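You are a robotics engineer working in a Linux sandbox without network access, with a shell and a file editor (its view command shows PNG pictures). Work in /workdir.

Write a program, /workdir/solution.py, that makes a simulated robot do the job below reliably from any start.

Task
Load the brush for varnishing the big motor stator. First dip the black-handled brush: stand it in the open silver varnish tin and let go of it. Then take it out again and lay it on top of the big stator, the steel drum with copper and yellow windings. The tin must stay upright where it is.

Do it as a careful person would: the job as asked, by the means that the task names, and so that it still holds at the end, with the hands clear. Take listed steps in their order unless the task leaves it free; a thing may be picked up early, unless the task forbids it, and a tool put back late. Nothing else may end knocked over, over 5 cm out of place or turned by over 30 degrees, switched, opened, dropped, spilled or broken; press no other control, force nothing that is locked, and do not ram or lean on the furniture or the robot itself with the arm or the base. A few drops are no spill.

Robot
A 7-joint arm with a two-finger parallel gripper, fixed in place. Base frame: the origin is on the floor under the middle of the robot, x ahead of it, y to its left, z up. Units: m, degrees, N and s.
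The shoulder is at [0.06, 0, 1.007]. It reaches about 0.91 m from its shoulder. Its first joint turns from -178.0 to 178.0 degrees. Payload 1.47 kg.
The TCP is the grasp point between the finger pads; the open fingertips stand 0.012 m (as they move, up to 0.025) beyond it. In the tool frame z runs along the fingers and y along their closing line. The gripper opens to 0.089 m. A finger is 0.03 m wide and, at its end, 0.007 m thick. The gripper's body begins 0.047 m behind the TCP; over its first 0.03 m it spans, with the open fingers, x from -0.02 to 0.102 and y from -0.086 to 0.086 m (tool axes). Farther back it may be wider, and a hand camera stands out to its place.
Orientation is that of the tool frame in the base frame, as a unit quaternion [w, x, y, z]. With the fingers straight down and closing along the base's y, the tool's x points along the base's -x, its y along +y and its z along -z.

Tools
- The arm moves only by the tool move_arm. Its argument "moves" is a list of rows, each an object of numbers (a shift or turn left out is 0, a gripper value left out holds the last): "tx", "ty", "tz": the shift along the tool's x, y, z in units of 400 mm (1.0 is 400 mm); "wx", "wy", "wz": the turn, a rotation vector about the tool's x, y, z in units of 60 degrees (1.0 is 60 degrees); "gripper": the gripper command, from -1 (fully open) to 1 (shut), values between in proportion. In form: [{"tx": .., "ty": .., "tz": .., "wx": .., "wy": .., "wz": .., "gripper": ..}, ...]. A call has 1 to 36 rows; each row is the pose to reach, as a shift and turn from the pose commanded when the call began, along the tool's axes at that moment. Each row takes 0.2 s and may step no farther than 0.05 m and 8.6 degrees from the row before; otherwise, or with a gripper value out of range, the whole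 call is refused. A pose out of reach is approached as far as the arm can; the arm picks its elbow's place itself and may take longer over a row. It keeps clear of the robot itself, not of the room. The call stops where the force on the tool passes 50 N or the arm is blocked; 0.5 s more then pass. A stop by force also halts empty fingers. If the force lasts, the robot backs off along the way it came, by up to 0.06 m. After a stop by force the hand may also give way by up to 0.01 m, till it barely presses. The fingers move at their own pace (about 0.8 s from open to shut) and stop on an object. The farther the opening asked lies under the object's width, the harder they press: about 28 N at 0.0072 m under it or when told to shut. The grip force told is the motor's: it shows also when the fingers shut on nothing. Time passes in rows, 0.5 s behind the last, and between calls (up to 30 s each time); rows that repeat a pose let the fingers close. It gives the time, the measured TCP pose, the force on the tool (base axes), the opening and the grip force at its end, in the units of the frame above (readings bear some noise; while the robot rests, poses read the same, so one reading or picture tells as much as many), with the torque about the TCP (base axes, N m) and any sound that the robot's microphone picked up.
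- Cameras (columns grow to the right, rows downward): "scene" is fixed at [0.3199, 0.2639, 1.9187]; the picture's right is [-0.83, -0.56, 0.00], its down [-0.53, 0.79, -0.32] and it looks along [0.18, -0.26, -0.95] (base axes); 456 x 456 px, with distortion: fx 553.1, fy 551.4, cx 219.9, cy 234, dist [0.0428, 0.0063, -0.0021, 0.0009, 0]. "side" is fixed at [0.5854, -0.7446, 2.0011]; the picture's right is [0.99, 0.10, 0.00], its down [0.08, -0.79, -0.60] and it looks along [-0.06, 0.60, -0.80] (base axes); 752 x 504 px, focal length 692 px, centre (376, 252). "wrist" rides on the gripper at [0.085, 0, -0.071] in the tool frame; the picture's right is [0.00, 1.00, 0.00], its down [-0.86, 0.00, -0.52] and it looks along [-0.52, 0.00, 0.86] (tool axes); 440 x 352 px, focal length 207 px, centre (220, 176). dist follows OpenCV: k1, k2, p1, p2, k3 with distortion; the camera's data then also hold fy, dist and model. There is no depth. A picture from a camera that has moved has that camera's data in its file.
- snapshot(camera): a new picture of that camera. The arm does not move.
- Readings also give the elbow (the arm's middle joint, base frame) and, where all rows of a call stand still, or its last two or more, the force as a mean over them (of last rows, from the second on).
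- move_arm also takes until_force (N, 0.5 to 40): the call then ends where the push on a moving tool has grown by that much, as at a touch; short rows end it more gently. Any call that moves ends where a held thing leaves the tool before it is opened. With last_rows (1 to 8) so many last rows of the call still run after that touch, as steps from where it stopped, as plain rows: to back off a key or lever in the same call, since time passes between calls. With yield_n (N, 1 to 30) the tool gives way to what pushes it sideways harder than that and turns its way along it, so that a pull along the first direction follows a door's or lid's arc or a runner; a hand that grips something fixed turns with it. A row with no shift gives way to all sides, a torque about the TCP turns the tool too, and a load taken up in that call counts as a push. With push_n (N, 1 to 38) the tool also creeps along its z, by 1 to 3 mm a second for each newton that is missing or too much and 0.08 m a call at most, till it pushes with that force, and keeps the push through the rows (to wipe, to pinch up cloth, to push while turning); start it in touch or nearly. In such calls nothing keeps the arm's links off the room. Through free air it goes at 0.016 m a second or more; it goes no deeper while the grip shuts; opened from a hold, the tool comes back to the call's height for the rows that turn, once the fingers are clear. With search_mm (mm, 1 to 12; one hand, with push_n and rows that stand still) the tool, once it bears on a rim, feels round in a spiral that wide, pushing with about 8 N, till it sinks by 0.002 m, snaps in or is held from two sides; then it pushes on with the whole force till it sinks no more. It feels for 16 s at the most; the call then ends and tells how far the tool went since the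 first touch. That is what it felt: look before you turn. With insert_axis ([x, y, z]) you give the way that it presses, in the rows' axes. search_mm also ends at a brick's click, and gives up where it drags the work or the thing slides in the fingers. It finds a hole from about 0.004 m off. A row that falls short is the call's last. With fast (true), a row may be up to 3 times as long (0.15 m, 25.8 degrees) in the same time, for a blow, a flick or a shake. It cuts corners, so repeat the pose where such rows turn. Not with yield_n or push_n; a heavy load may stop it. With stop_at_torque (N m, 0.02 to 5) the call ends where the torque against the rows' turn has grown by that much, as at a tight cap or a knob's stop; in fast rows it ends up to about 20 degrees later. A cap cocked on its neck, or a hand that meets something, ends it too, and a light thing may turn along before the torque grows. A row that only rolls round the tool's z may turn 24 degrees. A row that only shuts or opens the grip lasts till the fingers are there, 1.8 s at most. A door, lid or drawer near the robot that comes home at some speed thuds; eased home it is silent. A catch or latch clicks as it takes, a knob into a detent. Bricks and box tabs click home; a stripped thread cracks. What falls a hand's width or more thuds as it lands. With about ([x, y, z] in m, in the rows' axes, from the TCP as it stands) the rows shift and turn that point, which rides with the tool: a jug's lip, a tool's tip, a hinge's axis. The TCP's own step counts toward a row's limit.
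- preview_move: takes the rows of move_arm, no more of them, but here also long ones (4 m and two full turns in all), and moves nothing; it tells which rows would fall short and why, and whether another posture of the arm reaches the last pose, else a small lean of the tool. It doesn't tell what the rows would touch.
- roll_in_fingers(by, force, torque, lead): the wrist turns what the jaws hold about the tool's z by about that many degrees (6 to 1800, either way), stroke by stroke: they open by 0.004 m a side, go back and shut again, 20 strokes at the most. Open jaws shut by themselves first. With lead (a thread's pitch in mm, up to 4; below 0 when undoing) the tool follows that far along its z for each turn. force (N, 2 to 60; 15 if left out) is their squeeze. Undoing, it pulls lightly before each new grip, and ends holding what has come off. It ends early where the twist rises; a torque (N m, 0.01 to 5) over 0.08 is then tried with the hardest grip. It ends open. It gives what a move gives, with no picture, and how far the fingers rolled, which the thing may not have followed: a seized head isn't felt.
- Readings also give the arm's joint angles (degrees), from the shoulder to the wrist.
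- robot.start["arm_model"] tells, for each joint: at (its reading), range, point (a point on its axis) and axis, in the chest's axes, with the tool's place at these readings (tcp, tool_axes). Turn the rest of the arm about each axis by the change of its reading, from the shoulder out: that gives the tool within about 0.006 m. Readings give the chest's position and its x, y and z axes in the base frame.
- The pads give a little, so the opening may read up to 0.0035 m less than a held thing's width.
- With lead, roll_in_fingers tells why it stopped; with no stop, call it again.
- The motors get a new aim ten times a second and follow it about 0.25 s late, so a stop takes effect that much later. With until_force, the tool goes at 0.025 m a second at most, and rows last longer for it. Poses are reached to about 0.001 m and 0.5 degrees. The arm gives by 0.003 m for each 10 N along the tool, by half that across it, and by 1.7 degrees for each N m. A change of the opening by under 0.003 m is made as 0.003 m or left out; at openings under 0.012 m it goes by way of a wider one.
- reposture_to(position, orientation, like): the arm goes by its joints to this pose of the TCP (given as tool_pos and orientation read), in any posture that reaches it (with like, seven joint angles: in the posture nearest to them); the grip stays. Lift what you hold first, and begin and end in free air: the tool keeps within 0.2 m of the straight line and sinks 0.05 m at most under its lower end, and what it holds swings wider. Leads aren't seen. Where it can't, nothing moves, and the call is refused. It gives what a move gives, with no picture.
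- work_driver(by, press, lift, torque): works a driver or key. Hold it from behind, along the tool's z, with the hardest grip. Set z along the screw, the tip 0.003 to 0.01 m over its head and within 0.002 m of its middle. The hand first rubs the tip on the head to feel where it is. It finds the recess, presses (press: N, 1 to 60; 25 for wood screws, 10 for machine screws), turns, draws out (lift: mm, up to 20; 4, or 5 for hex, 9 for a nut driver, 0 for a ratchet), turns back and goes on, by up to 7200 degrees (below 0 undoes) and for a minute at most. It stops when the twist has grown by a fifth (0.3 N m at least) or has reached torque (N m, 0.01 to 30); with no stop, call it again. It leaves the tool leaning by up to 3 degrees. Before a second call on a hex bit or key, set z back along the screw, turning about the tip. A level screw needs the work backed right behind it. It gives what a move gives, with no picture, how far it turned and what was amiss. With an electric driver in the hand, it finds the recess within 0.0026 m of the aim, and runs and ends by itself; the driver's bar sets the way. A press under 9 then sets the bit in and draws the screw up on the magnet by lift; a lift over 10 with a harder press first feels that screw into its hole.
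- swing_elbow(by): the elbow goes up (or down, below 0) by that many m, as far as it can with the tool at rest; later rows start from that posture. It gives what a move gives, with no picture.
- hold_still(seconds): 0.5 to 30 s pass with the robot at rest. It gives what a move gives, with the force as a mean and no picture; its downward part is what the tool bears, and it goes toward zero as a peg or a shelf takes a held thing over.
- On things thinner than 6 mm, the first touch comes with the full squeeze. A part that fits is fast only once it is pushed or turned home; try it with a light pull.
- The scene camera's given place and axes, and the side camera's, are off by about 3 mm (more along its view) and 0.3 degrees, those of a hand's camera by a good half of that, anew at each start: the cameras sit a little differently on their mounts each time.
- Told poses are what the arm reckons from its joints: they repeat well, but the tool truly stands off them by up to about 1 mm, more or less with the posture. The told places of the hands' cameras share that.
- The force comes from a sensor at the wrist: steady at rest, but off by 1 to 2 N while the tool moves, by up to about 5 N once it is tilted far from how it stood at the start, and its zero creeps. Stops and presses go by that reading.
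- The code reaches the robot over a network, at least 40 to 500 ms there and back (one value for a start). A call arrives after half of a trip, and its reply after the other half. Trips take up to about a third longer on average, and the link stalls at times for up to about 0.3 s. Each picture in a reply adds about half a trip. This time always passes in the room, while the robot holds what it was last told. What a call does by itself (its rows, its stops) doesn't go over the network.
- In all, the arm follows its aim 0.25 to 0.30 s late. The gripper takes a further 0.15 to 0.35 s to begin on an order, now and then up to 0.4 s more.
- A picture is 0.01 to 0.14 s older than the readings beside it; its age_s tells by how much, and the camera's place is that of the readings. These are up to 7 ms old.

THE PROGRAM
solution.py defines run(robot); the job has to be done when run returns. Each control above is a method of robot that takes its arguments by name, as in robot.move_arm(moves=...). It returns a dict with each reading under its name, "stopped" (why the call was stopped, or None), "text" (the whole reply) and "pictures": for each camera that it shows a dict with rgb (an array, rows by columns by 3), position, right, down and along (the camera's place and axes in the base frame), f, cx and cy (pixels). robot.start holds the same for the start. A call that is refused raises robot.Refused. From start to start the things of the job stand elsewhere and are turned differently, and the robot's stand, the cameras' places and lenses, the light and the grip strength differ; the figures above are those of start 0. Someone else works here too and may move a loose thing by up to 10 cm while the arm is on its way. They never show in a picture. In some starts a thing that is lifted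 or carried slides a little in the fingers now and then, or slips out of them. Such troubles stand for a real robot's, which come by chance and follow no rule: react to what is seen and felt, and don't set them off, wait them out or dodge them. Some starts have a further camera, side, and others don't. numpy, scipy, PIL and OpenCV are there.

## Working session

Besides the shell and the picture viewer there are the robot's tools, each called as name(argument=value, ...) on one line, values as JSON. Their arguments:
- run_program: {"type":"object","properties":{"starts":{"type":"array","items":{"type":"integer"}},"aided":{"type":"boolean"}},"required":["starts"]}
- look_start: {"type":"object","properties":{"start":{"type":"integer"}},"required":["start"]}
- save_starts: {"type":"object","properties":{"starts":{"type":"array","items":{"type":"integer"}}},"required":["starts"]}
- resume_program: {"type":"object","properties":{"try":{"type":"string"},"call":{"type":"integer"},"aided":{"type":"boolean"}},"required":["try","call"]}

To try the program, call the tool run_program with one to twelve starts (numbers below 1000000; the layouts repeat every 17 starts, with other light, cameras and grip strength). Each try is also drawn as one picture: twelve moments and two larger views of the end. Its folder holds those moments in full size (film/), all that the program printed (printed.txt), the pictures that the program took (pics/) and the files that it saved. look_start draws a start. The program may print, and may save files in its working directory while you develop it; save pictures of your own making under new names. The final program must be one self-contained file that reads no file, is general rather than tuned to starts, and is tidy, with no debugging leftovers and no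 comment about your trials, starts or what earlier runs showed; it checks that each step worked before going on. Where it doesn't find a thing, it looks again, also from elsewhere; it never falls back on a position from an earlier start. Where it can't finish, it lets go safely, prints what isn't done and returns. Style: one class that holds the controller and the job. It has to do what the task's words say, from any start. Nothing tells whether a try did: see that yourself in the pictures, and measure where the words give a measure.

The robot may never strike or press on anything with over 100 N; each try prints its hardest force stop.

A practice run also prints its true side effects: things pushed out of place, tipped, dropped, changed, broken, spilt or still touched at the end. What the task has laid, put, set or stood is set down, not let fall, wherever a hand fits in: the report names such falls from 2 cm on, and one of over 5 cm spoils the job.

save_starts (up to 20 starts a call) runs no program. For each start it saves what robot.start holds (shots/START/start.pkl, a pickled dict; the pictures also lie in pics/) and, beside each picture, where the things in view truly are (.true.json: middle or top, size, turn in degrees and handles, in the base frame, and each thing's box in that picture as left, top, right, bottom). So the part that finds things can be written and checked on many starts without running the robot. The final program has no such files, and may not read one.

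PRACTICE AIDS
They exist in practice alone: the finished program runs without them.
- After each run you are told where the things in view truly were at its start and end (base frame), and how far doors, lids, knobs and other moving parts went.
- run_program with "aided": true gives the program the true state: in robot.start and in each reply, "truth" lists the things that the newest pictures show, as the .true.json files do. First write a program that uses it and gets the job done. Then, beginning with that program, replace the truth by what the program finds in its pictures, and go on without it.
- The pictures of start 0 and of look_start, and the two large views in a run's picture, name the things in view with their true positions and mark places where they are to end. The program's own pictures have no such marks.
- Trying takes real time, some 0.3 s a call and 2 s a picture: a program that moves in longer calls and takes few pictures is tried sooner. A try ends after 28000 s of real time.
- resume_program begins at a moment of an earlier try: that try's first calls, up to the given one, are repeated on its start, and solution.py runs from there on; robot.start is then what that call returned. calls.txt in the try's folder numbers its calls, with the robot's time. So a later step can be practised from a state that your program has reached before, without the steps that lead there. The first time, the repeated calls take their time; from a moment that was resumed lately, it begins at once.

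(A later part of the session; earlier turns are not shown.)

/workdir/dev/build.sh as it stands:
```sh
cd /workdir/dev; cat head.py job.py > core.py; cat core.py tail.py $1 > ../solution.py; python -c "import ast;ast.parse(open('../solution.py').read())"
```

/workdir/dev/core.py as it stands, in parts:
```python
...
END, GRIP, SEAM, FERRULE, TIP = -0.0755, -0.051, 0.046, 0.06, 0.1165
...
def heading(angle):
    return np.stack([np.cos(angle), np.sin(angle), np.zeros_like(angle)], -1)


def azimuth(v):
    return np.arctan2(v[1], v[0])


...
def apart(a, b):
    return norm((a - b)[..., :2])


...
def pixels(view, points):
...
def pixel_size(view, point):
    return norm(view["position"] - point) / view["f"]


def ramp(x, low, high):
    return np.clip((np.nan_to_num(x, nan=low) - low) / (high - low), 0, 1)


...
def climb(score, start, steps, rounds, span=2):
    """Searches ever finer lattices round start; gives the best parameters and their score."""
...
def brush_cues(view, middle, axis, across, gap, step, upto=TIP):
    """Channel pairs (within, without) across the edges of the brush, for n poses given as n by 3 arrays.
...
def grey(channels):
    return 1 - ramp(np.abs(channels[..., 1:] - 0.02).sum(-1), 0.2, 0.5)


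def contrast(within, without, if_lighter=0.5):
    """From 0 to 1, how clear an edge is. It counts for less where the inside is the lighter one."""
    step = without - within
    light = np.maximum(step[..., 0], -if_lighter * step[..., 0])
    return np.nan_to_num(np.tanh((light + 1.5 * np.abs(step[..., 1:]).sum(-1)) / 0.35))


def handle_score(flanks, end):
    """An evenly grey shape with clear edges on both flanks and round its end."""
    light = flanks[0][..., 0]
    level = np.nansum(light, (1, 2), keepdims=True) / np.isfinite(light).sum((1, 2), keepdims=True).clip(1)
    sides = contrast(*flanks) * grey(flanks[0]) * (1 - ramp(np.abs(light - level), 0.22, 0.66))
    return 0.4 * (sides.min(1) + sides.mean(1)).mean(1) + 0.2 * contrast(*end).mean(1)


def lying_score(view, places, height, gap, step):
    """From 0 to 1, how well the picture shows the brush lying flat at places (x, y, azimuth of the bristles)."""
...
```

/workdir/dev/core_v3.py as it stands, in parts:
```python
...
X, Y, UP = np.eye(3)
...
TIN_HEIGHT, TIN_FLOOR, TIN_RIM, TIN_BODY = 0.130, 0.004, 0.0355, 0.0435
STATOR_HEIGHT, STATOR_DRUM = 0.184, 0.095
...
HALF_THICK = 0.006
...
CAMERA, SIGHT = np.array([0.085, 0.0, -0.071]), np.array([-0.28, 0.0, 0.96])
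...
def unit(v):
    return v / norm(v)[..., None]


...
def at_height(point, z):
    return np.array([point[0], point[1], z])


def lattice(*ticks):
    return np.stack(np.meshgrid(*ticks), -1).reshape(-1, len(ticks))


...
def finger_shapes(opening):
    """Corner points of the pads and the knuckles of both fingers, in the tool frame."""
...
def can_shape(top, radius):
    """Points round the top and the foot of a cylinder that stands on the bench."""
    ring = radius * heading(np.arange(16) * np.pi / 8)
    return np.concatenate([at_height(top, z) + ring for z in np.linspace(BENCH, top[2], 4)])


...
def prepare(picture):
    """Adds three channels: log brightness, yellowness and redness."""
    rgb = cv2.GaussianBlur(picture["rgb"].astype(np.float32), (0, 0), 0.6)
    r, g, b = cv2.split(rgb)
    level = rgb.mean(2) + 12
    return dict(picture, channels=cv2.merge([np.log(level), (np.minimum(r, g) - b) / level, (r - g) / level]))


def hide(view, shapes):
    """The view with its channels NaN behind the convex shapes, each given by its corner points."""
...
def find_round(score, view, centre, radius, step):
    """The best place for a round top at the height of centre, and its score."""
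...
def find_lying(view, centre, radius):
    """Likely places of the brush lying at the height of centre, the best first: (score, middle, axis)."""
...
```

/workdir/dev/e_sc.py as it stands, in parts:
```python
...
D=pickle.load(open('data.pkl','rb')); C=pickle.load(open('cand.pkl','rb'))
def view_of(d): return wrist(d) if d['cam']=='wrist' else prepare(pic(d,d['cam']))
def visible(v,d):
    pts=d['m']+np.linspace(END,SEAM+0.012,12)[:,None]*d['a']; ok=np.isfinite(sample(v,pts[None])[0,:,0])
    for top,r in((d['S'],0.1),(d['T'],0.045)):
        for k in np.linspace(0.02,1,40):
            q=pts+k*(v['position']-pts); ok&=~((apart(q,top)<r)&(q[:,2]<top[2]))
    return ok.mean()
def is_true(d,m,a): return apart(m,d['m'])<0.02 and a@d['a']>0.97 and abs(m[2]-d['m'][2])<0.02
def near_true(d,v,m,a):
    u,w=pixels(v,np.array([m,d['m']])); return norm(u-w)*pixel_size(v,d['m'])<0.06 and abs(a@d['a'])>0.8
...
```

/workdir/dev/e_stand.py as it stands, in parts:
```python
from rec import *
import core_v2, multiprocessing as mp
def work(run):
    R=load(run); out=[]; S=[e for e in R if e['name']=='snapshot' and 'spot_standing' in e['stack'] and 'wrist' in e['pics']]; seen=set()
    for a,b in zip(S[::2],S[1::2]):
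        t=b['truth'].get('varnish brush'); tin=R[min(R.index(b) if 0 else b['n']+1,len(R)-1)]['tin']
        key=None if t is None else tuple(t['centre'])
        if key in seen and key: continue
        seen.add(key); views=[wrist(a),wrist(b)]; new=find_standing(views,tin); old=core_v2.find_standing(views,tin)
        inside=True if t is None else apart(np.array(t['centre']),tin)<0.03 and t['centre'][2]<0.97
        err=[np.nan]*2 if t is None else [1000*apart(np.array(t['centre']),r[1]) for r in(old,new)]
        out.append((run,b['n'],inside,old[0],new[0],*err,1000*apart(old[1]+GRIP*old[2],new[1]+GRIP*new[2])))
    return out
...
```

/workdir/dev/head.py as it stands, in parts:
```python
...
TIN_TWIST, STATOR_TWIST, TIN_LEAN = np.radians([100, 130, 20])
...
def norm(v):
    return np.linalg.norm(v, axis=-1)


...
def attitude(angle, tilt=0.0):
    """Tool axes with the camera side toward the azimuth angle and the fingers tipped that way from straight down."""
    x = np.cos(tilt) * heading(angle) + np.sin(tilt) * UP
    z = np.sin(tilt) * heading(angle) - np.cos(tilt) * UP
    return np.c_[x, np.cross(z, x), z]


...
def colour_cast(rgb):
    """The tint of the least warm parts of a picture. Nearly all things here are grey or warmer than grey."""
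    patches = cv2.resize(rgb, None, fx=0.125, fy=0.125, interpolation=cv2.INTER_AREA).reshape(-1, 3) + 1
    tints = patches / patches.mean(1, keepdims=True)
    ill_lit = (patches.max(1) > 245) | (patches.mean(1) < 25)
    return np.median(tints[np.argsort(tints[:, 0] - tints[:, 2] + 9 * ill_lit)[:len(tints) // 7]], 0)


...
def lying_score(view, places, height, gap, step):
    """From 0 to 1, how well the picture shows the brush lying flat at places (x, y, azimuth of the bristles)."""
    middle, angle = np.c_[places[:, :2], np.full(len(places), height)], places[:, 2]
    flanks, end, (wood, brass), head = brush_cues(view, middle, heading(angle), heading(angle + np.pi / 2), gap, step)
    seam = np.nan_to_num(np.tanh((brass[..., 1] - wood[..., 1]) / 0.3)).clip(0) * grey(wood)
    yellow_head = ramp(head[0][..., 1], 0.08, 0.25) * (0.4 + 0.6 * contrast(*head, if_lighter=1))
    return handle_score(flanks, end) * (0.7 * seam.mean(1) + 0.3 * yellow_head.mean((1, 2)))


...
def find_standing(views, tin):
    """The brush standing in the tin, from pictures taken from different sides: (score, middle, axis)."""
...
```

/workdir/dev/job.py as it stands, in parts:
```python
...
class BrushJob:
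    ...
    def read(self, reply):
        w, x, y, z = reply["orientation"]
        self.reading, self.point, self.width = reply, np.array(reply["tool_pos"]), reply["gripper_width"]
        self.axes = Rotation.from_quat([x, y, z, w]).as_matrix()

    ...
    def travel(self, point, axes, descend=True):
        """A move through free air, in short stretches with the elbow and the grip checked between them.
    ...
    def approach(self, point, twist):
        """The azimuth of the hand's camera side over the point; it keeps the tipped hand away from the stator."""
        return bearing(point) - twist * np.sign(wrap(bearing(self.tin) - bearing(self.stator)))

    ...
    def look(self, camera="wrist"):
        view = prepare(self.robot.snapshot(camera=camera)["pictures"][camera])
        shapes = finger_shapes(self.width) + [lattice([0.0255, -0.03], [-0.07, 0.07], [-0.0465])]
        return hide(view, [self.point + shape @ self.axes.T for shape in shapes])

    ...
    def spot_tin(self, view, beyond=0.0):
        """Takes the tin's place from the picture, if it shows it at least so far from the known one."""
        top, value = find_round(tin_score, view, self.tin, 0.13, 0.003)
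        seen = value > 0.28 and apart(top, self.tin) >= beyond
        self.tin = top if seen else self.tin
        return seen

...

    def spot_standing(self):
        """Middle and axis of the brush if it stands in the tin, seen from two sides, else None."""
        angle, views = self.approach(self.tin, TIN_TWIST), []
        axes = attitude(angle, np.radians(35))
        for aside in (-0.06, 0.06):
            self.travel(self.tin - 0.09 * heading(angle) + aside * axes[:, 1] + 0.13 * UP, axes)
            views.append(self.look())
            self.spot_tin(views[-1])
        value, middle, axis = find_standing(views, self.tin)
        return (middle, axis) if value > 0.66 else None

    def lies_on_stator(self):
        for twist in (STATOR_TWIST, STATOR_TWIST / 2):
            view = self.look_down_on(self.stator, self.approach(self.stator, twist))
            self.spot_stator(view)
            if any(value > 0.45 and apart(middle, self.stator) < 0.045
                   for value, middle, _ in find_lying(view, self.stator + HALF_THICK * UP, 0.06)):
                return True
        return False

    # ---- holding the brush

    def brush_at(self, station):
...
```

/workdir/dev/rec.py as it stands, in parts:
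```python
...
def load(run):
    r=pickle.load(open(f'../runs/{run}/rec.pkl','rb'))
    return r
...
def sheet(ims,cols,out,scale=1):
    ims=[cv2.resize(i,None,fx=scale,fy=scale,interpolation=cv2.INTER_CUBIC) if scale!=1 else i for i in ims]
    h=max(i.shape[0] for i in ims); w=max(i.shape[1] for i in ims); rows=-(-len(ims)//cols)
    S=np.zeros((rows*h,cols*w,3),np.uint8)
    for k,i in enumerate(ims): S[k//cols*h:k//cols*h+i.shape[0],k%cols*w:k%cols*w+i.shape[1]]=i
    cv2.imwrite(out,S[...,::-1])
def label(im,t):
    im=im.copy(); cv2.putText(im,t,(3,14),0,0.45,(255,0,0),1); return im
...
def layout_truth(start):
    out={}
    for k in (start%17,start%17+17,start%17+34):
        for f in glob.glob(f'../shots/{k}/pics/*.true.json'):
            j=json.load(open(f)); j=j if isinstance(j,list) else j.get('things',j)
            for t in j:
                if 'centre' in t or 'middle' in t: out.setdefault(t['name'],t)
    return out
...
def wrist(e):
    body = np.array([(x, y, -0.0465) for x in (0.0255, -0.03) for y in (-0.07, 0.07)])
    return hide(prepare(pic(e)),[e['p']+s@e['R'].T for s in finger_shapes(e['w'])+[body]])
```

```bash
cd /workdir/dev; cat /tmp/bash_jobs.1000/2775629f6a7d/stdout /tmp/bash_jobs.1000/2775629f6a7d/stderr; python e_st2.py | awk '{printf "%s tin%s val%s grey%s; ", substr($1,10),$3,$5,$10}'; sed -i 's/import core_v2,/import core_v3 as core_v2,/; s/views=\[wrist(a),wrist(b)\]; new=find_standing(views,tin); old=core_v2.find_standing(views,tin)/views=[wrist(a),wrist(b)]; new=find_standing(views,tin); old=core_v2.find_standing([dict(v,channels=np.where(np.isfinite(v["channels"]),core_v2.prepare(v)["channels"],np.nan)) for v in views],tin)/; s/runs(.013.,.014.,.015.,.017.)/runs("013","014","015","017","018","019")/' e_stand.py; echo; timeout 500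 python e_stand.py
```

```text
2
scene 157 warmth [-0.12 -0.05  0.06  0.17  0.22] green [0.98 1.   1.03]
  old stator 157 [0.44 0.86 0.89 0.91] false max 0.0
  old tin 157 [0.23 0.42 0.54 0.6 ] false max 0.0
  old brush [0.41 0.52 0.59 0.66 0.7 ] 157 false [0.25 0.3  0.39] 4
  new stator 157 [0.44 0.85 0.88 0.91] false max 0.0
  new tin 157 [0.23 0.43 0.53 0.6 ] false max 0.0
  new brush [0.4  0.51 0.59 0.68 0.72] 157 false [0.27 0.3  0.39] 6
side 157 warmth [-0.17 -0.04  0.05  0.16  0.24] green [0.98 1.   1.03]
  old stator 157 [0.49 0.67 0.72 0.78] false max 0.0
  old tin 157 [0.18 0.32 0.5  0.59] false max 0.0
  old brush [0.   0.   0.   0.54 0.68] 126 false [0.3  0.35 0.38] 36
  new stator 157 [0.49 0.66 0.7  0.77] false max 0.0
  new tin 157 [0.17 0.32 0.5  0.58] false max 0.0
  new brush [0.   0.   0.   0.54 0.7 ] 127 false [0.32 0.35 0.38] 56

real	15m20.413s
user	25m12.558s
sys	3m6.779s
200 tin0.58 val0.94 grey0.97; 201 tin0.63 val0.97 grey1.00; 202 tin0.54 val0.95 grey1.00; 203 tin0.56 val0.95 grey1.00; 204 tin0.60 val0.96 grey1.00; 205 tin0.54 val0.97 grey1.00; 206 tin0.58 val0.96 grey1.00; 207 tin0.59 val0.97 grey0.99; 208 tin0.59 val0.97 grey1.00; 209 tin0.62 val0.97 grey1.00; 210 tin0.58 val0.96 grey1.00; 211 tin0.55 val0.96 grey1.00; 212 tin0.55 val0.94 grey1.00; 213 tin0.57 val0.95 grey0.99; 214 tin0.64 val0.97 grey1.00; 215 tin0.58 val0.96 grey1.00; 216 tin0.54 val0.96 grey1.00; 190872 tin0.53 val0.95 grey0.99; 245561 tin0.54 val0.93 grey0.99; 311 tin0.57 val0.93 grey1.00; 333901 tin0.58 val0.97 grey1.00; 412788 tin0.56 val0.96 grey1.00; 4729 tin0.60 val0.97 grey1.00; 58213 tin0.52 val0.92 grey1.00; 650432 tin0.50 val0.95 grey1.00; 67001 tin0.60 val0.95 grey1.00; 71234 tin0.58 val0.97 grey1.00; 83457 tin0.55 val0.95 grey1.00; 918273 tin0.56 val0.97 grey1.00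; 
39 true old/new/errs
 [[0.72 0.85 0.94 0.97 0.98]
 [0.75 0.9  0.96 0.98 0.98]
 [0.5  1.23 2.43 5.03 5.98]
 [0.46 1.26 2.56 5.02 5.73]
 [0.   0.03 0.19 0.78 1.08]]
33 false
 [[0.37 0.54 0.59]
 [0.36 0.55 0.66]]
[('015_start13000', 30, 0.55, 0.57, 18.04, 17.88, 0.3), ('015_start15000', 28, 0.52, 0.52, 114.58, 114.39, 0.01), ('017_start50000', 71, 0.58, 0.58, 203.55, 203.55, 0.0), ('017_start50002', 245, 0.59, 0.66, 188.9, 188.81, 0.01), ('017_start50005', 313, 0.57, 0.56, 111.48, 111.52, 0.08), ('017_start50005', 436, 0.33, 0.51, 89.09, 110.07, 19.63)]
```

```bash
cd /workdir/dev; cat > e_marg.py <<'E'
from rec import *
import core_v3, multiprocessing as mp, sys
from PIL import Image
LT={k:layout_truth(k) for k in range(17)}
def raw(f):
    v={k:(np.array(x) if isinstance(x,list) else x) for k,x in json.load(open(f[:-4]+'.json')).items()}
    v['rgb']=np.array(Image.open(f).convert('RGB')); return v
def masked(M,p):
    y=p['right']; z=unit(0.857*p['along']-0.515*p['down']); R=np.c_[np.cross(y,z),y,z]; pt=p['position']-R@CAMERA
    return M.hide(M.prepare(p),[pt+s@R.T for s in finger_shapes(0.0416)+[lattice([0.0255,-0.03],[-0.07,0.07],[-0.0465])]])
def work(d):
    cv2.setNumThreads(1)
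    st=int(d.split('start')[1]); T=LT[st%17]; S=at_height(T['large motor stator']['centre'],1.034); N=at_height(T['varnish tin']['centre'],0.98); B=T['varnish brush']; m=np.array(B['centre'])
    fs=sorted(glob.glob(d+'/pics/*wrist.png'))[1:]; out=[st,st%17]
    for M in(core_v3,core):
        for f in fs[:2]:
            v=M.hide(masked(M,raw(f)),[can_shape(S,STATOR_DRUM),can_shape(N,TIN_BODY)])
            out.append(M.find_lying(v,at_height(m,0.856),0.15)[0][0])
        v=masked(M,raw(fs[-1]))
        out+=[M.find_lying(v,S+HALF_THICK*UP,0.06)[0][0],M.find_round(M.stator_score,v,S,0.13,0.006)[1]] if st!=311 else [np.nan]*2
    return out
if __name__=='__main__':
    with mp.Pool() as P: O=np.array(P.map(work,sorted(sum((glob.glob(f'../runs/{a}_*') for a in sys.argv[1:]),[]))))
    print('confirm close onstator stator (old | new)'); print(np.nanpercentile(O[:,2:],[0,10,50,100],axis=0).round(2))
    for o in O:
        if o[6]<0.62 or o[7]<0.5 or o[8]<0.62: print(int(o[0]),int(o[1]),o[2:].round(2))
E
time python e_marg.py 020 021 022
```

```text
confirm close onstator stator (old | new)
[[0.49 0.53 0.81 0.71 0.49 0.49 0.84 0.69]
 [0.53 0.63 0.83 0.73 0.53 0.63 0.86 0.72]
 [0.75 0.72 0.86 0.75 0.77 0.72 0.89 0.74]
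 [0.83 0.81 0.91 0.77 0.82 0.8  0.91 0.76]]
200 13 [0.59 0.63 0.88 0.74 0.55 0.63 0.9  0.74]
201 14 [0.6  0.71 0.89 0.73 0.58 0.73 0.91 0.72]
208 4 [0.81 0.53 0.86 0.74 0.82 0.49 0.87 0.74]
210 6 [0.58 0.7  0.85 0.75 0.54 0.7  0.88 0.74]
215 11 [0.49 0.74 0.89 0.75 0.49 0.74 0.89 0.75]
190872 13 [0.52 0.64 0.85 0.77 0.51 0.64 0.89 0.76]
245561 13 [0.52 0.61 0.81 0.77 0.55 0.66 0.91 0.75]
412788 11 [0.53 0.75 0.88 0.76 0.5  0.75 0.9  0.75]
real	1m47.301s
user	3m10.744s
sys	0m1.424s
```

```bash
cd /workdir/dev; cat > v_conf.py <<'E'
from e_marg import *
ims=[]
for d,k in(('021_start215',0),('022_start412788',0),('022_start190872',0),('021_start210',0),('020_start208',1),('020_start205',0)):
    st=int(d.split('start')[1]); T=LT[st%17]; m=np.array(T['varnish brush']['centre'])
    p=raw(sorted(glob.glob(f'../runs/{d}/pics/*wrist.png'))[1+k]); v=masked(core,p)
    s,mm,a=find_lying(v,at_height(m,0.856),0.06)[0]
    fl,end,(wood,brass),head=brush_cues(v,mm[None],a[None],np.cross(UP,a)[None],0.003,0.004)
    print(d,round(s,2),'handle',handle_score(fl,end).round(2),'wood',wood.mean((0,1)).round(2),'brass',brass.mean((0,1)).round(2),'head',np.nanmean(head[0],(0,1,2)).round(2),np.isfinite(head[0]).mean().round(2),contrast(*head,if_lighter=1).mean().round(2))
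    u=pixels(v,(mm+0.02*a)[None])[0].astype(int); im=cv2.copyMakeBorder(v['rgb'],110,110,60,60,0)
    ims.append(im[u[1]+15:u[1]+205,u[0]+15:u[0]+105])
sheet(ims,6,'o.png',2.5)
E
python v_conf.py
```

```text
021_start215 0.49 handle [0.95] wood [4.63 0.02 0.01] brass [5.13 0.19 0.06] head [5.1  0.22 0.08] 1.0 0.86
022_start412788 0.5 handle [0.94] wood [ 4.8  -0.    0.01] brass [5.12 0.17 0.05] head [5.17 0.23 0.07] 1.0 0.85
022_start190872 0.51 handle [0.85] wood [4.56 0.01 0.01] brass [4.91 0.24 0.07] head [5.13 0.19 0.06] 1.0 0.87
021_start210 0.54 handle [0.89] wood [4.6  0.   0.01] brass [5.   0.23 0.07] head [5.17 0.2  0.05] 1.0 0.87
020_start208 0.49 handle [0.86] wood [ 4.74 -0.01  0.01] brass [5.32 0.2  0.02] head [5.04 0.27 0.09] 0.75 0.7
020_start205 0.77 handle [0.94] wood [4.16 0.07 0.03] brass [4.44 0.39 0.17] head [4.75 0.29 0.11] 1.0 0.95
```

View /workdir/dev/o.png

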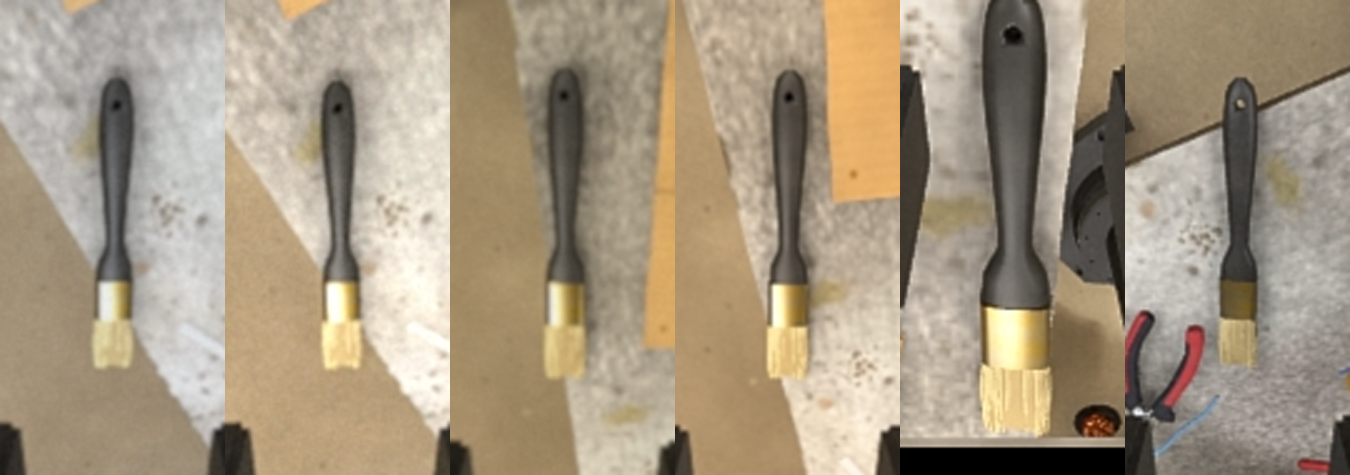

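```bash
cd /workdir/dev; cat > e_seam.py <<'E'
from e_sc import *
from e_marg import raw,masked,LT
import multiprocessing as mp
def parts(v,place,h,gap):
    middle,angle=np.r_[place[:2],h][None],np.array([place[2]])
    fl,end,(wood,brass),head=brush_cues(v,middle,heading(angle),heading(angle+np.pi/2),gap,0.004)
    return handle_score(fl,end)[0],wood[0],brass[0],head[0][0],contrast(*head,if_lighter=1)[0]
def refined(v,m,a):
    h=m[2]; place=np.array([m[0],m[1],azimuth(a)]); fine=max(0.0012,1.3*pixel_size(v,m))
    place,_=climb(lambda p:lying_score(v,p,h,max(0.002,fine),0.005),place,[0.0015,0.0015,0.015],2)
    place,_=climb(lambda p:lying_score(v,p,h,fine,0.004),place,[0.0007,0.0007,0.007],2)
    return parts(v,place,h,max(0.003,fine))
def work(k):
    cv2.setNumThreads(1); d,c=D[k],C[k]; v=view_of(d); cam=d['cam'] if d['cam']!='wrist' else 'close' if d['p'][2]-d['m'][2]<0.1 else 'wrist'
    out=[]; tr=[(m,a) for l,s,m,a in c if is_true(d,m,a)]
    if visible(v,d)==1 and d['kind'] in('bench','stator','ontin') and (tr or cam in('wrist','close')):
        m,a=tr[0] if tr else (at_height(d['m'],{'bench':0.856,'stator':1.04,'ontin':0.986}[d['kind']]),d['a'])
        out.append(('T',d['kind'],cam,k,[refined(v,m,a)]))
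    for lvl in('bench','stator','ontin'):
        fs=[(m,a) for l,s,m,a in c if l==lvl and not near_true(d,v,m,a) and s>0.08 and (lvl=='bench')==(apart(m,d['S'])>0.095 and (lvl!='ontin' or apart(m,d['T'])>0.0435))][:3]
        if fs: out.append(('F',lvl,cam,k,[refined(v,m,a) for m,a in fs]))
    return out
def work2(d):
    st=int(d.split('start')[1]); T=LT[st%17]; m=np.array(T['varnish brush']['centre']); out=[]
    for f,cam in zip(sorted(glob.glob(d+'/pics/*wrist.png'))[1:3],('wrist2','close2')):
        v=masked(core,raw(f)); s,mm,a=find_lying(v,at_height(m,0.856),0.03)[0]; out.append(('T','bench',cam,st,[refined(v,mm,a)]))
    return out
if __name__=='__main__':
    with mp.Pool() as P: O=sum(P.map(work,range(len(D)),chunksize=8),[])+sum(P.map(work2,sorted(glob.glob('../runs/02[012]_*'))),[])
    pickle.dump(O,open('seam.pkl','wb'))
E
time python e_seam.py
cat > e_seam2.py <<'E'
from rec import *
O=pickle.load(open('seam.pkl','rb')); nn=np.nan_to_num
def mk(scale=0.3,boost=0,mx=0):
    def f(h,wood,brass,head,con):
        dy=brass[...,1]-wood[...,1]; dl=brass[...,0]-wood[...,0]
        seam=nn(np.tanh(dy*(1+boost*ramp(brass[...,0],4.7,5.1))/scale)).clip(0)*grey(wood)
        yh=ramp(head[...,1],0.08,0.25)*(0.4+0.6*con)
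        return h*(0.7*((1-mx)*seam.mean()+mx*seam.max())+0.3*yh.mean())
    return f
for name,f in{'now':mk(),'s.2':mk(0.2),'mx.5':mk(mx=0.5),'mx1':mk(mx=1),'boost1':mk(boost=1),'boost1mx.5':mk(boost=1,mx=0.5)}.items():
    print('==',name)
    for kind,cams in(('bench',('close','close2')),('bench',('wrist',)),('bench',('wrist2',)),('bench',('scene','side')),('stator',('close','wrist')),('ontin',('wrist',))):
        t=[f(*o[4][0]) for o in O if o[:2]==('T',kind) and o[2] in cams]; g=[max(f(*x) for x in o[4]) for o in O if o[:2]==('F',kind) and o[2] in cams] or [0]
        print(' ',kind,cams[0],'T',np.percentile(t,[0,5,15,50]).round(2),'F',np.percentile(g,[50,90,98,100]).round(2))
E
python e_seam2.py
```

```text
== now
  bench close T [0.48 0.5  0.6  0.7 ] F [0.2  0.26 0.37 0.39]
  bench wrist T [0.45 0.53 0.6  0.71] F [0.21 0.34 0.52 0.66]
  bench wrist2 T [0.49 0.5  0.55 0.77] F [0. 0. 0. 0.]
  bench scene T [0.1  0.37 0.53 0.64] F [0.26 0.37 0.43 0.59]
  stator close T [0.68 0.73 0.78 0.84] F [0.14 0.25 0.33 0.4 ]
  ontin wrist T [0.68 0.68 0.68 0.7 ] F [0.15 0.24 0.29 0.31]
== s.2
  bench close T [0.55 0.59 0.68 0.79] F [0.24 0.31 0.43 0.44]
  bench wrist T [0.53 0.6  0.69 0.81] F [0.24 0.39 0.57 0.78]
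  bench wrist2 T [0.57 0.59 0.64 0.86] F [0. 0. 0. 0.]
  bench scene T [0.13 0.47 0.62 0.75] F [0.32 0.41 0.48 0.67]
  stator close T [0.76 0.8  0.86 0.91] F [0.17 0.31 0.39 0.42]
  ontin wrist T [0.75 0.75 0.76 0.77] F [0.17 0.3  0.33 0.33]
== mx.5
  bench close T [0.49 0.55 0.62 0.72] F [0.24 0.31 0.39 0.39]
  bench wrist T [0.48 0.57 0.62 0.73] F [0.24 0.36 0.53 0.67]
  bench wrist2 T [0.56 0.58 0.6  0.79] F [0. 0. 0. 0.]
  bench scene T [0.15 0.41 0.54 0.65] F [0.28 0.39 0.45 0.61]
  stator close T [0.68 0.75 0.79 0.86] F [0.16 0.26 0.34 0.41]
  ontin wrist T [0.69 0.69 0.7  0.72] F [0.16 0.26 0.31 0.31]
== mx1
  bench close T [0.5  0.56 0.65 0.73] F [0.26 0.37 0.41 0.41]
  bench wrist T [0.5  0.6  0.65 0.75] F [0.26 0.4  0.54 0.67]
  bench wrist2 T [0.62 0.65 0.66 0.81] F [0. 0. 0. 0.]
  bench scene T [0.19 0.43 0.55 0.67] F [0.3  0.4  0.5  0.64]
  stator close T [0.68 0.76 0.82 0.87] F [0.18 0.31 0.34 0.42]
  ontin wrist T [0.7  0.71 0.72 0.74] F [0.17 0.28 0.32 0.33]
== boost1
  bench close T [0.49 0.56 0.64 0.76] F [0.21 0.27 0.4  0.45]
  bench wrist T [0.53 0.58 0.68 0.77] F [0.23 0.39 0.54 0.67]
  bench wrist2 T [0.59 0.6  0.64 0.78] F [0. 0. 0. 0.]
  bench scene T [0.1  0.39 0.54 0.7 ] F [0.3  0.42 0.48 0.59]
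  stator close T [0.68 0.75 0.79 0.84] F [0.16 0.29 0.4  0.44]
  ontin wrist T [0.69 0.69 0.7  0.76] F [0.16 0.28 0.33 0.35]
== boost1mx.5
  bench close T [0.52 0.57 0.66 0.78] F [0.24 0.31 0.42 0.45]
  bench wrist T [0.53 0.64 0.69 0.79] F [0.25 0.4  0.55 0.67]
  bench wrist2 T [0.63 0.67 0.68 0.8 ] F [0. 0. 0. 0.]
  bench scene T [0.15 0.42 0.55 0.72] F [0.32 0.43 0.49 0.61]
  stator close T [0.68 0.78 0.81 0.86] F [0.18 0.3  0.41 0.45]
  ontin wrist T [0.71 0.71 0.72 0.77] F [0.17 0.3  0.34 0.35]
real	0m27.410s
user	0m49.311s
sys	0m1.634s
```

```bash
cd /workdir/dev; cat > v_false.py <<'E'
from e_sc import *
import io,contextlib
with contextlib.redirect_stdout(io.StringIO()): import e_seam2 as E
f=E.mk(mx=0.5); F=sorted([(max(f(*x) for x in o[4]),o[3],int(np.argmax([f(*x) for x in o[4]]))) for o in E.O if o[:3]==('F','bench','wrist')],reverse=True)
ims=[]; print(len(F),np.round([x[0] for x in F[:30]],2))
for s,k,j in F[:24:2]:
    d,c=D[k],C[k]; v=view_of(d)
    m,a=[(m,a) for l,s,m,a in c if l=='bench' and not near_true(d,v,m,a) and s>0.08 and apart(m,d['S'])>0.095][j]
    im=v['rgb'].copy(); u=pixels(v,np.array([m+END*a,m+TIP*a])).astype(int); cv2.arrowedLine(im,tuple(u[0].tolist()),tuple(u[1].tolist()),(255,0,0),1)
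    ims.append(label(im,f'{s:.2f} {d["kind"]}'))
sheet(ims,4,'o.png',0.75)
E
python v_false.py
```

```text
256 [0.67 0.6  0.57 0.55 0.55 0.53 0.49 0.44 0.42 0.42 0.41 0.41 0.4  0.4  0.39 0.39 0.39 0.39 0.38 0.38 0.38 0.38 0.37 0.37 0.36 0.36 0.36 0.36 0.35 0.35]
```

View /workdir/dev/o.png

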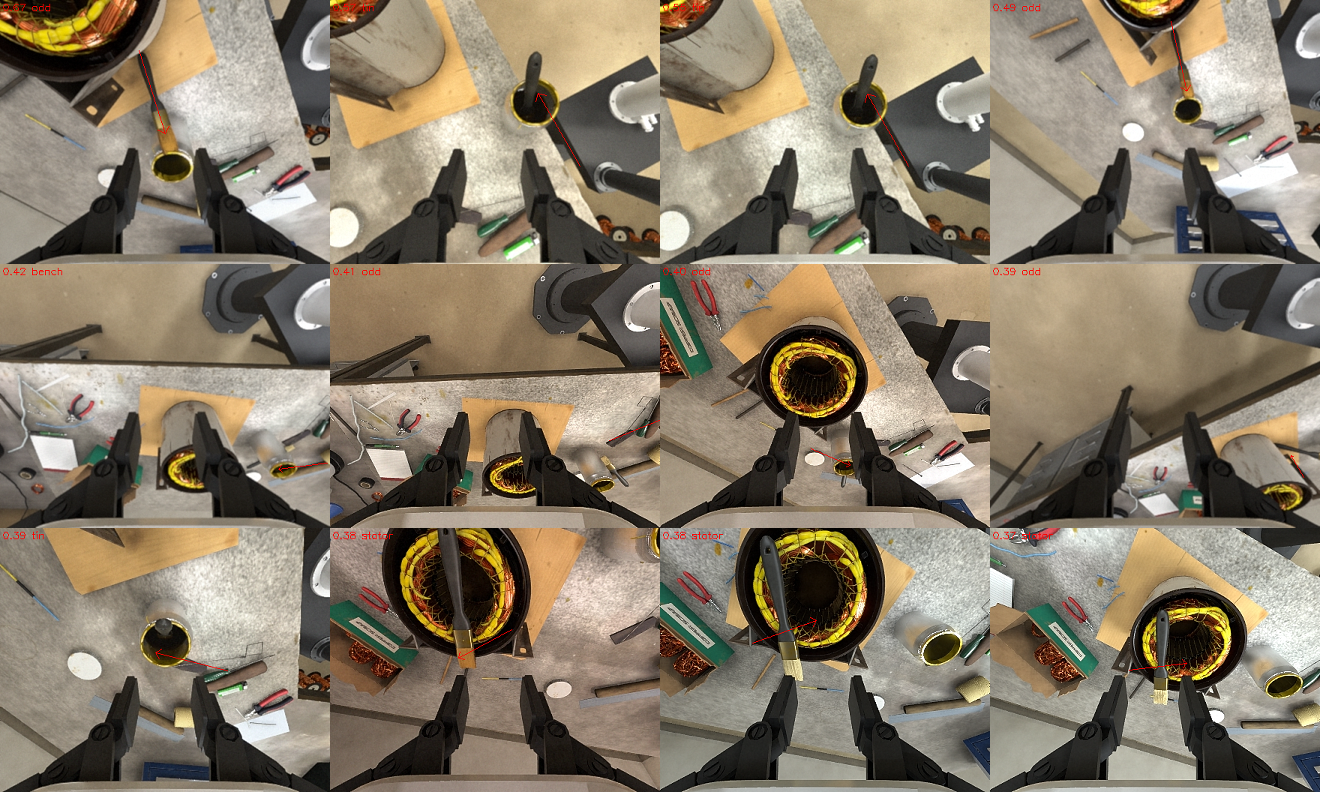

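```bash
cd /workdir/dev; python - <<'E'
s=open('head.py').read()
old='''    return handle_score(flanks, end) * (0.7 * seam.mean(1) + 0.3 * yellow_head.mean((1, 2)))
'''
new='''    seam = (seam.mean(1) + seam.max(1)) / 2     # glare can whiten a part of the brass
    return handle_score(flanks, end) * (0.7 * seam + 0.3 * yellow_head.mean((1, 2)))
'''
assert old in s
open('head.py','w').write(s.replace(old,new))
s=open('job.py').read()
a=s.index('    def spot_standing'); b=s.index('    def lies_on_stator')
s=s[:a]+'''    def spot_standing(self):
        """Middle and axis of the brush if it stands in the tin, seen from two sides, else None.

        A faint sighting counts only if another from elsewhere has the handle's end in the same place.
        """
        sighted = []
        for twist in (TIN_TWIST, STATOR_TWIST):
            angle, views = self.approach(self.tin, twist), []
            axes = attitude(angle, np.radians(35))
            for aside in (-0.06, 0.06):
                self.travel(self.tin - 0.09 * heading(angle) + aside * axes[:, 1] + 0.13 * UP, axes)
                views.append(self.look())
                self.spot_tin(views[-1])
            value, middle, axis = find_standing(views, self.tin)
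            if value > 0.5:
                end = middle + END * axis
                if value > 0.78 or any(norm(end - other) < 0.005 for other in sighted):
                    return middle, axis
                sighted.append(end)
        return None

'''+s[b:]
open('job.py','w').write(s)
E
cat inj1.py | cut -c1-260; cat > e_ext.py <<'E'
from rec import *
R=[]
for d in glob.glob('../shots/*'):
    st=int(d.split('/')[-1]); s=pickle.load(open(d+'/start.pkl','rb')); p=s['pictures']['wrist']['rgb'].astype(np.float32)
    g=p.mean(2); c=colour_cast(p); body=g[340:350,150:290]; fing=np.r_[g[300:320,60:90].ravel(),g[300:320,350:380].ravel()]
    noise=np.median(np.abs(body-cv2.GaussianBlur(g,(0,0),1.5)[340:350,150:290])); sharp=np.percentile(np.abs(np.diff(g[300:,200:240].mean(1))),100)/max(np.ptp(g[300:,200:240].mean(1)),1)
    R.append([st,c[0]-c[2],c[1],body.mean(),g.mean(),noise,sharp,len(s['pictures'])])
R=np.array(R); print(np.percentile(R[:,1:],[0,50,100],axis=0).round(2))
R=R[R[:,0]>=400]; R=R[R[:,0]<500]
for k,n in enumerate(['warm','green','body','mean','noise','sharp']):
    o=R[np.argsort(R[:,k+1])]; print(n,[(int(r[0]),int(r[0])%17,round(r[k+1],2)) for r in np.r_[o[:3],o[-3:]].tolist()])
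E
python e_ext.py
```

```text
def setup(spy,job):
    import os
    start=int(os.getcwd().split('start')[-1]); sc=start//1000; spy.log.append(f'PRINT SC{sc} L{start%17}')
    st=dict(k=0,done=False)
    def stack(): return [f.name for f in _tb.extract_stack()]
    def drop():
        spy.log.append('PRINT <drop>'); spy.do('move_arm',moves=[dict(gripper=0.1)])
    def loosen(by=0.003,rows=1):
        spy.log.append('PRINT <loosen>'); w=spy.o['gripper_width']
        spy.do('move_arm',moves=[dict(gripper=1-2*(w+by)/0.089)]*rows+[dict(gripper=1)]*3)
    def when(names,k,act,call='move_arm',without=()):
        def hook(s,name,kw):
            S=stack()
            if not st['done'] and name==call and all(n in S for n in names) and not any(n in S for n in without) and job.grip is not None:
                st['k']+=1
                if st['k']==k: st['done']=True; act()
        spy.hook=hook
    if sc==10: when(['stand_in_tin','look_down_on'],1,drop)
    if sc==11: when(['stand_in_tin','look_down_on'],2,drop)
    if sc==12: when(['stand_in_tin','travel'],1,drop,without=['look_down_on'])
    if sc==13: when(['stand_in_tin','travel'],2,drop,without=['look_down_on'])
    if sc==14: when(['stand_in_tin','feel'],1,drop)
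    if sc==15: when(['lay_on_stator','look_down_on'],1,drop)
    if sc==16: when(['lay_on_stator','look_down_on'],2,drop)
    if sc==17: when(['lay','travel'],1,drop)
    if sc==18: when(['lay','feel'],1,drop)
    if sc==20: when(['stand_in_tin','look_down_on'],2,loosen)
    if sc==21: when(['stand_in_tin','feel'],1,loosen)
    if sc==22: when(['lay','travel'],1,loosen)
    if sc==30:
        job.survey(); job.tin=job.tin+0.08*heading(start*1.0); job.stator=job.stator+0.08*heading(start*2.0)
    if sc in(31,32,33): job.blocked=PINCHES[:sc-30]
    if sc==34:
        def hook(s,name,kw):
            if not st['done'] and 'feel' in stack() and 'stand_in_tin' in stack(): st['done']=True; job.good_grip=False; raise job.Trouble('test')
        spy.hook=hook
    if sc==40:
        def stop():
            job.step=lambda:(_ for _ in ()).throw(job.Trouble('test')); raise job.Trouble('test')
        when(['stand_in_tin','feel'],1,stop)
    if sc in(41,42):
        orig=job.confirm_lying
        def confirm(m,a):
            r=orig(m,a)
            if r and not st['done']: st['done']=True; spy.log.append('PRINT <shifted>'); return r[0]+(0.06*r[1] if sc==41 else 0.025*np.cross(UP,r[1])*np.sign(np.cross(UP,r[1])@(r[0]-job.stator))),r[1]
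            return r
        job.confirm_lying=confirm
    if sc in(43,44):
        orig=job.spot_tin
        def spot(view,beyond=0.0):
            r=orig(view,beyond)
            if not st['done'] and not beyond: st['done']=True; spy.log.append('PRINT <tin shifted>'); job.tin=job.tin+(0.035 if sc==43 else 0.09)*heading(1.0)
            return r
        job.spot_tin=spot
[[ -0.12   0.99  96.16  96.53   0.37   0.1    3.  ]
 [  0.09   1.01 163.82 125.75   1.5    0.39   3.  ]
 [  0.3    1.03 254.3  208.8    4.92   0.96   3.  ]]
warm [(459, 0, -0.12), (400, 9, -0.08), (471, 12, -0.07), (426, 1, 0.2), (449, 7, 0.21), (402, 11, 0.24)]
green [(419, 11, 0.99), (483, 7, 0.99), (456, 14, 0.99), (489, 13, 1.03), (415, 7, 1.03), (459, 0, 1.03)]
body [(481, 5, 107.81), (472, 13, 110.11), (448, 6, 122.21), (458, 16, 229.43), (495, 2, 238.01), (487, 11, 254.3)]
mean [(468, 9, 102.02), (469, 10, 105.25), (448, 6, 110.1), (435, 10, 151.48), (465, 6, 152.03), (487, 11, 208.8)]
noise [(478, 2, 0.37), (450, 8, 0.37), (473, 14, 0.38), (409, 1, 3.49), (463, 4, 3.66), (481, 5, 3.75)]
sharp [(466, 7, 0.11), (481, 5, 0.11), (451, 9, 0.11), (403, 12, 0.89), (477, 1, 0.91), (438, 13, 0.96)]
```

```bash
cd /workdir/dev; cat >> inj1.py <<'E'
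    if sc==45:
        f=globals()['find_standing']
        def faint(*a):
            r=f(*a); return (0.7*r[0],)+r[1:]
        globals()['find_standing']=faint
E
bash build.sh inj1.py; python -c "
for L in (0,4,15,12): print([s for s in range(45000,45017) if s%17==L])"
```

```text
[45016]
[45003]
[45014]
[45011]
```

run_program(starts=[45016,45003,45014,45011], aided=true)

```text
start 45016: the program ran to its end; ended at 136 s after 82 calls; force stops 0; side effects: none; picture: runs/028_start45016/film.png
truly, at the start (base frame, m): varnish brush middle [0.61, -0.207, 0.856], turned -7.0 degrees; large motor stator middle [0.564, 0.079, 0.944], turned -38.0 degrees; varnish tin middle [0.277, 0.187, 0.915], turned -113.0 degrees; wire lacing hook middle [0.27, 0.351, 0.855], turned -149.0 degrees; fibre slot drift middle [0.319, 0.404, 0.853], turned 2.0 degrees; cardboard sheet middle [0.585, 0.102, 0.852], turned -52.0 degrees; small screwdriver middle [0.206, 0.362, 0.86], turned -133.0 degrees
truly, at the end (base frame, m): varnish brush middle [0.566, 0.078, 1.04], turned 59.0 degrees; large motor stator middle [0.564, 0.079, 0.944], turned -38.0 degrees; varnish brush bristles middle [0.615, 0.158, 1.041], turned to -0.2 degrees (shut -40.0, open 40.0); cardboard sheet middle [0.585, 0.102, 0.852], turned -52.0 degrees; blue wire offcut middle [0.712, -0.023, 0.855], turned -169.0 degrees; blue wire offcut middle [0.695, -0.049, 0.853], turned 174.0 degrees; blue wire offcut middle [0.703, -0.075, 0.851], turned 137.0 degrees; varnish tin middle [0.277, 0.187, 0.915], turned -113.0 degrees; small red pliers handle middle [0.811, -0.029, 0.855], turned to 0.0 degrees (shut 0.0, open 32.0); steel pin punch middle [0.781, 0.273, 0.855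], turned 38.0 degrees; small red pliers middle [0.825, -0.019, 0.855], turned 101.0 degrees; wooden stirring stick middle [0.83, 0.227, 0.854], turned 28.0 degrees; spliced lead middle [0.693, 0.368, 0.853], turned -33.0 degrees; tangled copper wad middle [0.93, 0.098, 0.899], turned -84.0 degrees
truly, parts that move: small red pliers handle turns from 0 (shut) to 32 (open) degrees: 0 at the start, 0 to 0 on the way, 0 at the end; varnish brush bristles turns from -40 (shut) to 40 (open) degrees: 0.2 at the start, -0.2 to 0.3 on the way, -0.2 at the end; combination pliers handle turns from 0 (shut) to 32 (open) degrees: -0 at the start, -0 to -0 on the way, 0 at the end; small steel pliers handle turns from 0 (shut) to 32 (open) degrees: -0 at the start, -0 to -0 on the way, -0 at the end; lighter button slides from 0 (shut) to 4 (open) mm: -0 at the start, -0 to -0 on the way, -0 at the end; diagonal pliers handle turns from 0 (shut) to 32 (open) degrees: 0 at the start, 0 to 0 on the way, 0 at the end

start 45003: the program ran to its end; ended at 118 s after 75 calls; force stops 0; side effects: none; picture: runs/028_start45003/film.png
truly, at the start (base frame, m): varnish brush middle [0.678, 0.319, 0.856], turned -176.0 degrees; large motor stator middle [0.442, 0.504, 0.944], turned 7.0 degrees
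truly, at the end (base frame, m): varnish brush middle [0.444, 0.502, 1.04], turned 102.0 degrees; large motor stator middle [0.443, 0.505, 0.944], turned 7.0 degrees; varnish brush bristles middle [0.424, 0.594, 1.04], turned to 0.2 degrees (shut -40.0, open 40.0); cardboard sheet middle [0.442, 0.536, 0.852], turned -7.0 degrees; blue wire offcut middle [0.62, 0.537, 0.855], turned -124.0 degrees; blue wire offcut middle [0.626, 0.507, 0.853], turned -140.0 degrees; blue wire offcut middle [0.651, 0.494, 0.851], turned -178.0 degrees; varnish tin middle [0.171, 0.337, 0.915], turned 91.0 degrees; small red pliers handle middle [0.694, 0.603, 0.855], turned to 0.0 degrees (shut 0.0, open 32.0); steel pin punch middle [0.459, 0.795, 0.855], turned 83.0 degrees; small red pliers middle [0.697, 0.62, 0.855], turned 146.0 degrees; spliced lead middle [0.33, 0.8, 0.853], turned 12.0 degrees; wooden stirring stick middle [0.526, 0.797, 0.854], turned 73.0 degrees
truly, parts that move: varnish brush bristles turns from -40 (shut) to 40 (open) degrees: 0.2 at the start, -1.1 to 0.3 on the way, 0.2 at the end; combination pliers handle turns from 0 (shut) to 32 (open) degrees: -0 at the start, -0 to -0 on the way, -0 at the end; small red pliers handle turns from 0 (shut) to 32 (open) degrees: 0 at the start, 0 to 0 on the way, 0 at the end; small steel pliers handle turns from 0 (shut) to 32 (open) degrees: -0 at the start, -0 to -0 on the way, -0 at the end; diagonal pliers handle turns from 0 (shut) to 32 (open) degrees: 0 at the start, 0 to 0 on the way, 0 at the end; lighter button slides from 0 (shut) to 4 (open) mm: -0 at the start, -0 to -0 on the way, -0 at the end

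start 45014: the program ran to its end; ended at 106 s after 75 calls; force stops 0; side effects: none; picture: runs/028_start45014/film.png
truly, at the start (base frame, m): varnish brush middle [0.611, -0.296, 0.856], turned 127.0 degrees; large motor stator middle [0.599, -0.027, 0.944], turned -38.0 degrees; varnish brush bristles middle [0.554, -0.222, 0.856], turned to 0.2 degrees (shut -40.0, open 40.0); cardboard sheet middle [0.621, -0.005, 0.852], turned -52.0 degrees
truly, at the end (base frame, m): varnish brush middle [0.597, -0.028, 1.04], turned 46.0 degrees; large motor stator middle [0.599, -0.027, 0.944], turned -38.0 degrees; varnish brush bristles middle [0.662, 0.04, 1.04], turned to 0.1 degrees (shut -40.0, open 40.0); cardboard sheet middle [0.621, -0.005, 0.852], turned -52.0 degrees; blue wire offcut middle [0.747, -0.129, 0.855], turned -169.0 degrees; blue wire offcut middle [0.739, -0.181, 0.851], turned 137.0 degrees; varnish tin middle [0.495, 0.276, 0.915], turned -44.0 degrees; small red pliers handle middle [0.847, -0.135, 0.855], turned to 0.0 degrees (shut 0.0, open 32.0); steel pin punch middle [0.816, 0.167, 0.855], turned 38.0 degrees; small red pliers middle [0.86, -0.126, 0.855], turned 101.0 degrees; wooden stirring stick middle [0.865, 0.121, 0.854], turned 28.0 degrees; spliced lead middle [0.728, 0.262, 0.853], turned -33.0 degrees; tangled copper wad middle [0.966, -0.008, 0.899], turned -84.0 degrees
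truly, parts that move: varnish brush bristles turns from -40 (shut) to 40 (open) degrees: 0.2 at the start, -0.5 to 0.3 on the way, 0.1 at the end; combination pliers handle turns from 0 (shut) to 32 (open) degrees: -0 at the start, -0 to -0 on the way, -0 at the end; small red pliers handle turns from 0 (shut) to 32 (open) degrees: 0 at the start, 0 to 0 on the way, 0 at the end; lighter button slides from 0 (shut) to 4 (open) mm: -0 at the start, -0 to -0 on the way, -0 at the end

start 45011: the program ran to its end; ended at 101 s after 68 calls; force stops 0; side effects: none; picture: runs/028_start45011/film.png
truly, at the start (base frame, m): varnish brush middle [0.268, -0.56, 0.856], turned 82.0 degrees; large motor stator middle [0.454, -0.442, 0.944], turned -83.0 degrees
truly, at the end (base frame, m): varnish brush middle [0.452, -0.444, 1.04], turned 2.0 degrees; large motor stator middle [0.455, -0.443, 0.944], turned -83.0 degrees; varnish brush bristles middle [0.546, -0.441, 1.04], turned to 0.2 degrees (shut -40.0, open 40.0); cardboard sheet middle [0.486, -0.442, 0.852], turned -97.0 degrees; varnish tin middle [0.506, -0.182, 0.915], turned -7.0 degrees; blue wire offcut middle [0.444, -0.651, 0.851], turned 92.0 degrees; small red pliers handle middle [0.553, -0.694, 0.855], turned to 0.0 degrees (shut 0.0, open 32.0); steel pin punch middle [0.745, -0.46, 0.855], turned -7.0 degrees; small red pliers middle [0.57, -0.697, 0.855], turned 56.0 degrees; wooden stirring stick middle [0.747, -0.526, 0.854], turned -17.0 degrees; spliced lead middle [0.75, -0.33, 0.853], turned -78.0 degrees
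truly, parts that move: varnish brush bristles turns from -40 (shut) to 40 (open) degrees: 0.2 at the start, -1.8 to 0.3 on the way, 0.2 at the end; combination pliers handle turns from 0 (shut) to 32 (open) degrees: -0 at the start, -0 to -0 on the way, -0 at the end; small red pliers handle turns from 0 (shut) to 32 (open) degrees: 0 at the start, 0 to 0 on the way, 0 at the end; small steel pliers handle turns from 0 (shut) to 32 (open) degrees: -0 at the start, -0 to -0 on the way, -0 at the end; lighter button slides from 0 (shut) to 4 (open) mm: -0 at the start, -0 to -0 on the way, -0 at the end; diagonal pliers handle turns from 0 (shut) to 32 (open) degrees: 0 at the start, 0 to 0 on the way, 0 at the end
```

```bash
cd /workdir/dev; python ls.py 028; grep -h "find_standing" ../runs/028*/log.txt; cp core.py ../solution.py; awk 'length>120' ../solution.py
```

```text
028_start45003 t117.8 ez1.09 SC45 L4; hold[-57  -1  10]; hold[-56   0  16]; Done
028_start45011 t101.0 ez1.19 SC45 L12; hold[-55   0  20]; hold[-57  -1  14]; Done
028_start45014 t106.0 ez1.17 SC45 L15; hold[-52   0  19]; hold[-57   0  15]; Done
028_start45016 t135.8 ez1.22 SC45 L0; hold[-51   0  19]; hold[-58   0  14]; Done
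      find_standing: 0.97 [0.1824 0.3253 0.9618] [-0.3582  0.249  -0.8998]
      find_standing: 0.97 [0.1817 0.3263 0.9603] [-0.3717  0.2741 -0.8869]
      find_standing: 0.93 [ 0.4974 -0.1964  0.9602] [ 0.2445  0.3947 -0.8857]
      find_standing: 0.93 [ 0.4977 -0.1963  0.9599] [ 0.2441  0.4008 -0.8831]
      find_standing: 0.96 [0.5008 0.2617 0.9603] [-0.1886  0.4215 -0.887 ]
      find_standing: 0.81 [0.5007 0.261  0.9604] [-0.2031  0.4133 -0.8876]
      find_standing: 0.96 [0.2867 0.175  0.96  ] [-0.2364  0.4029 -0.8842]
      find_standing: 0.96 [0.2865 0.1727 0.961 ] [-0.248   0.377  -0.8924]
```

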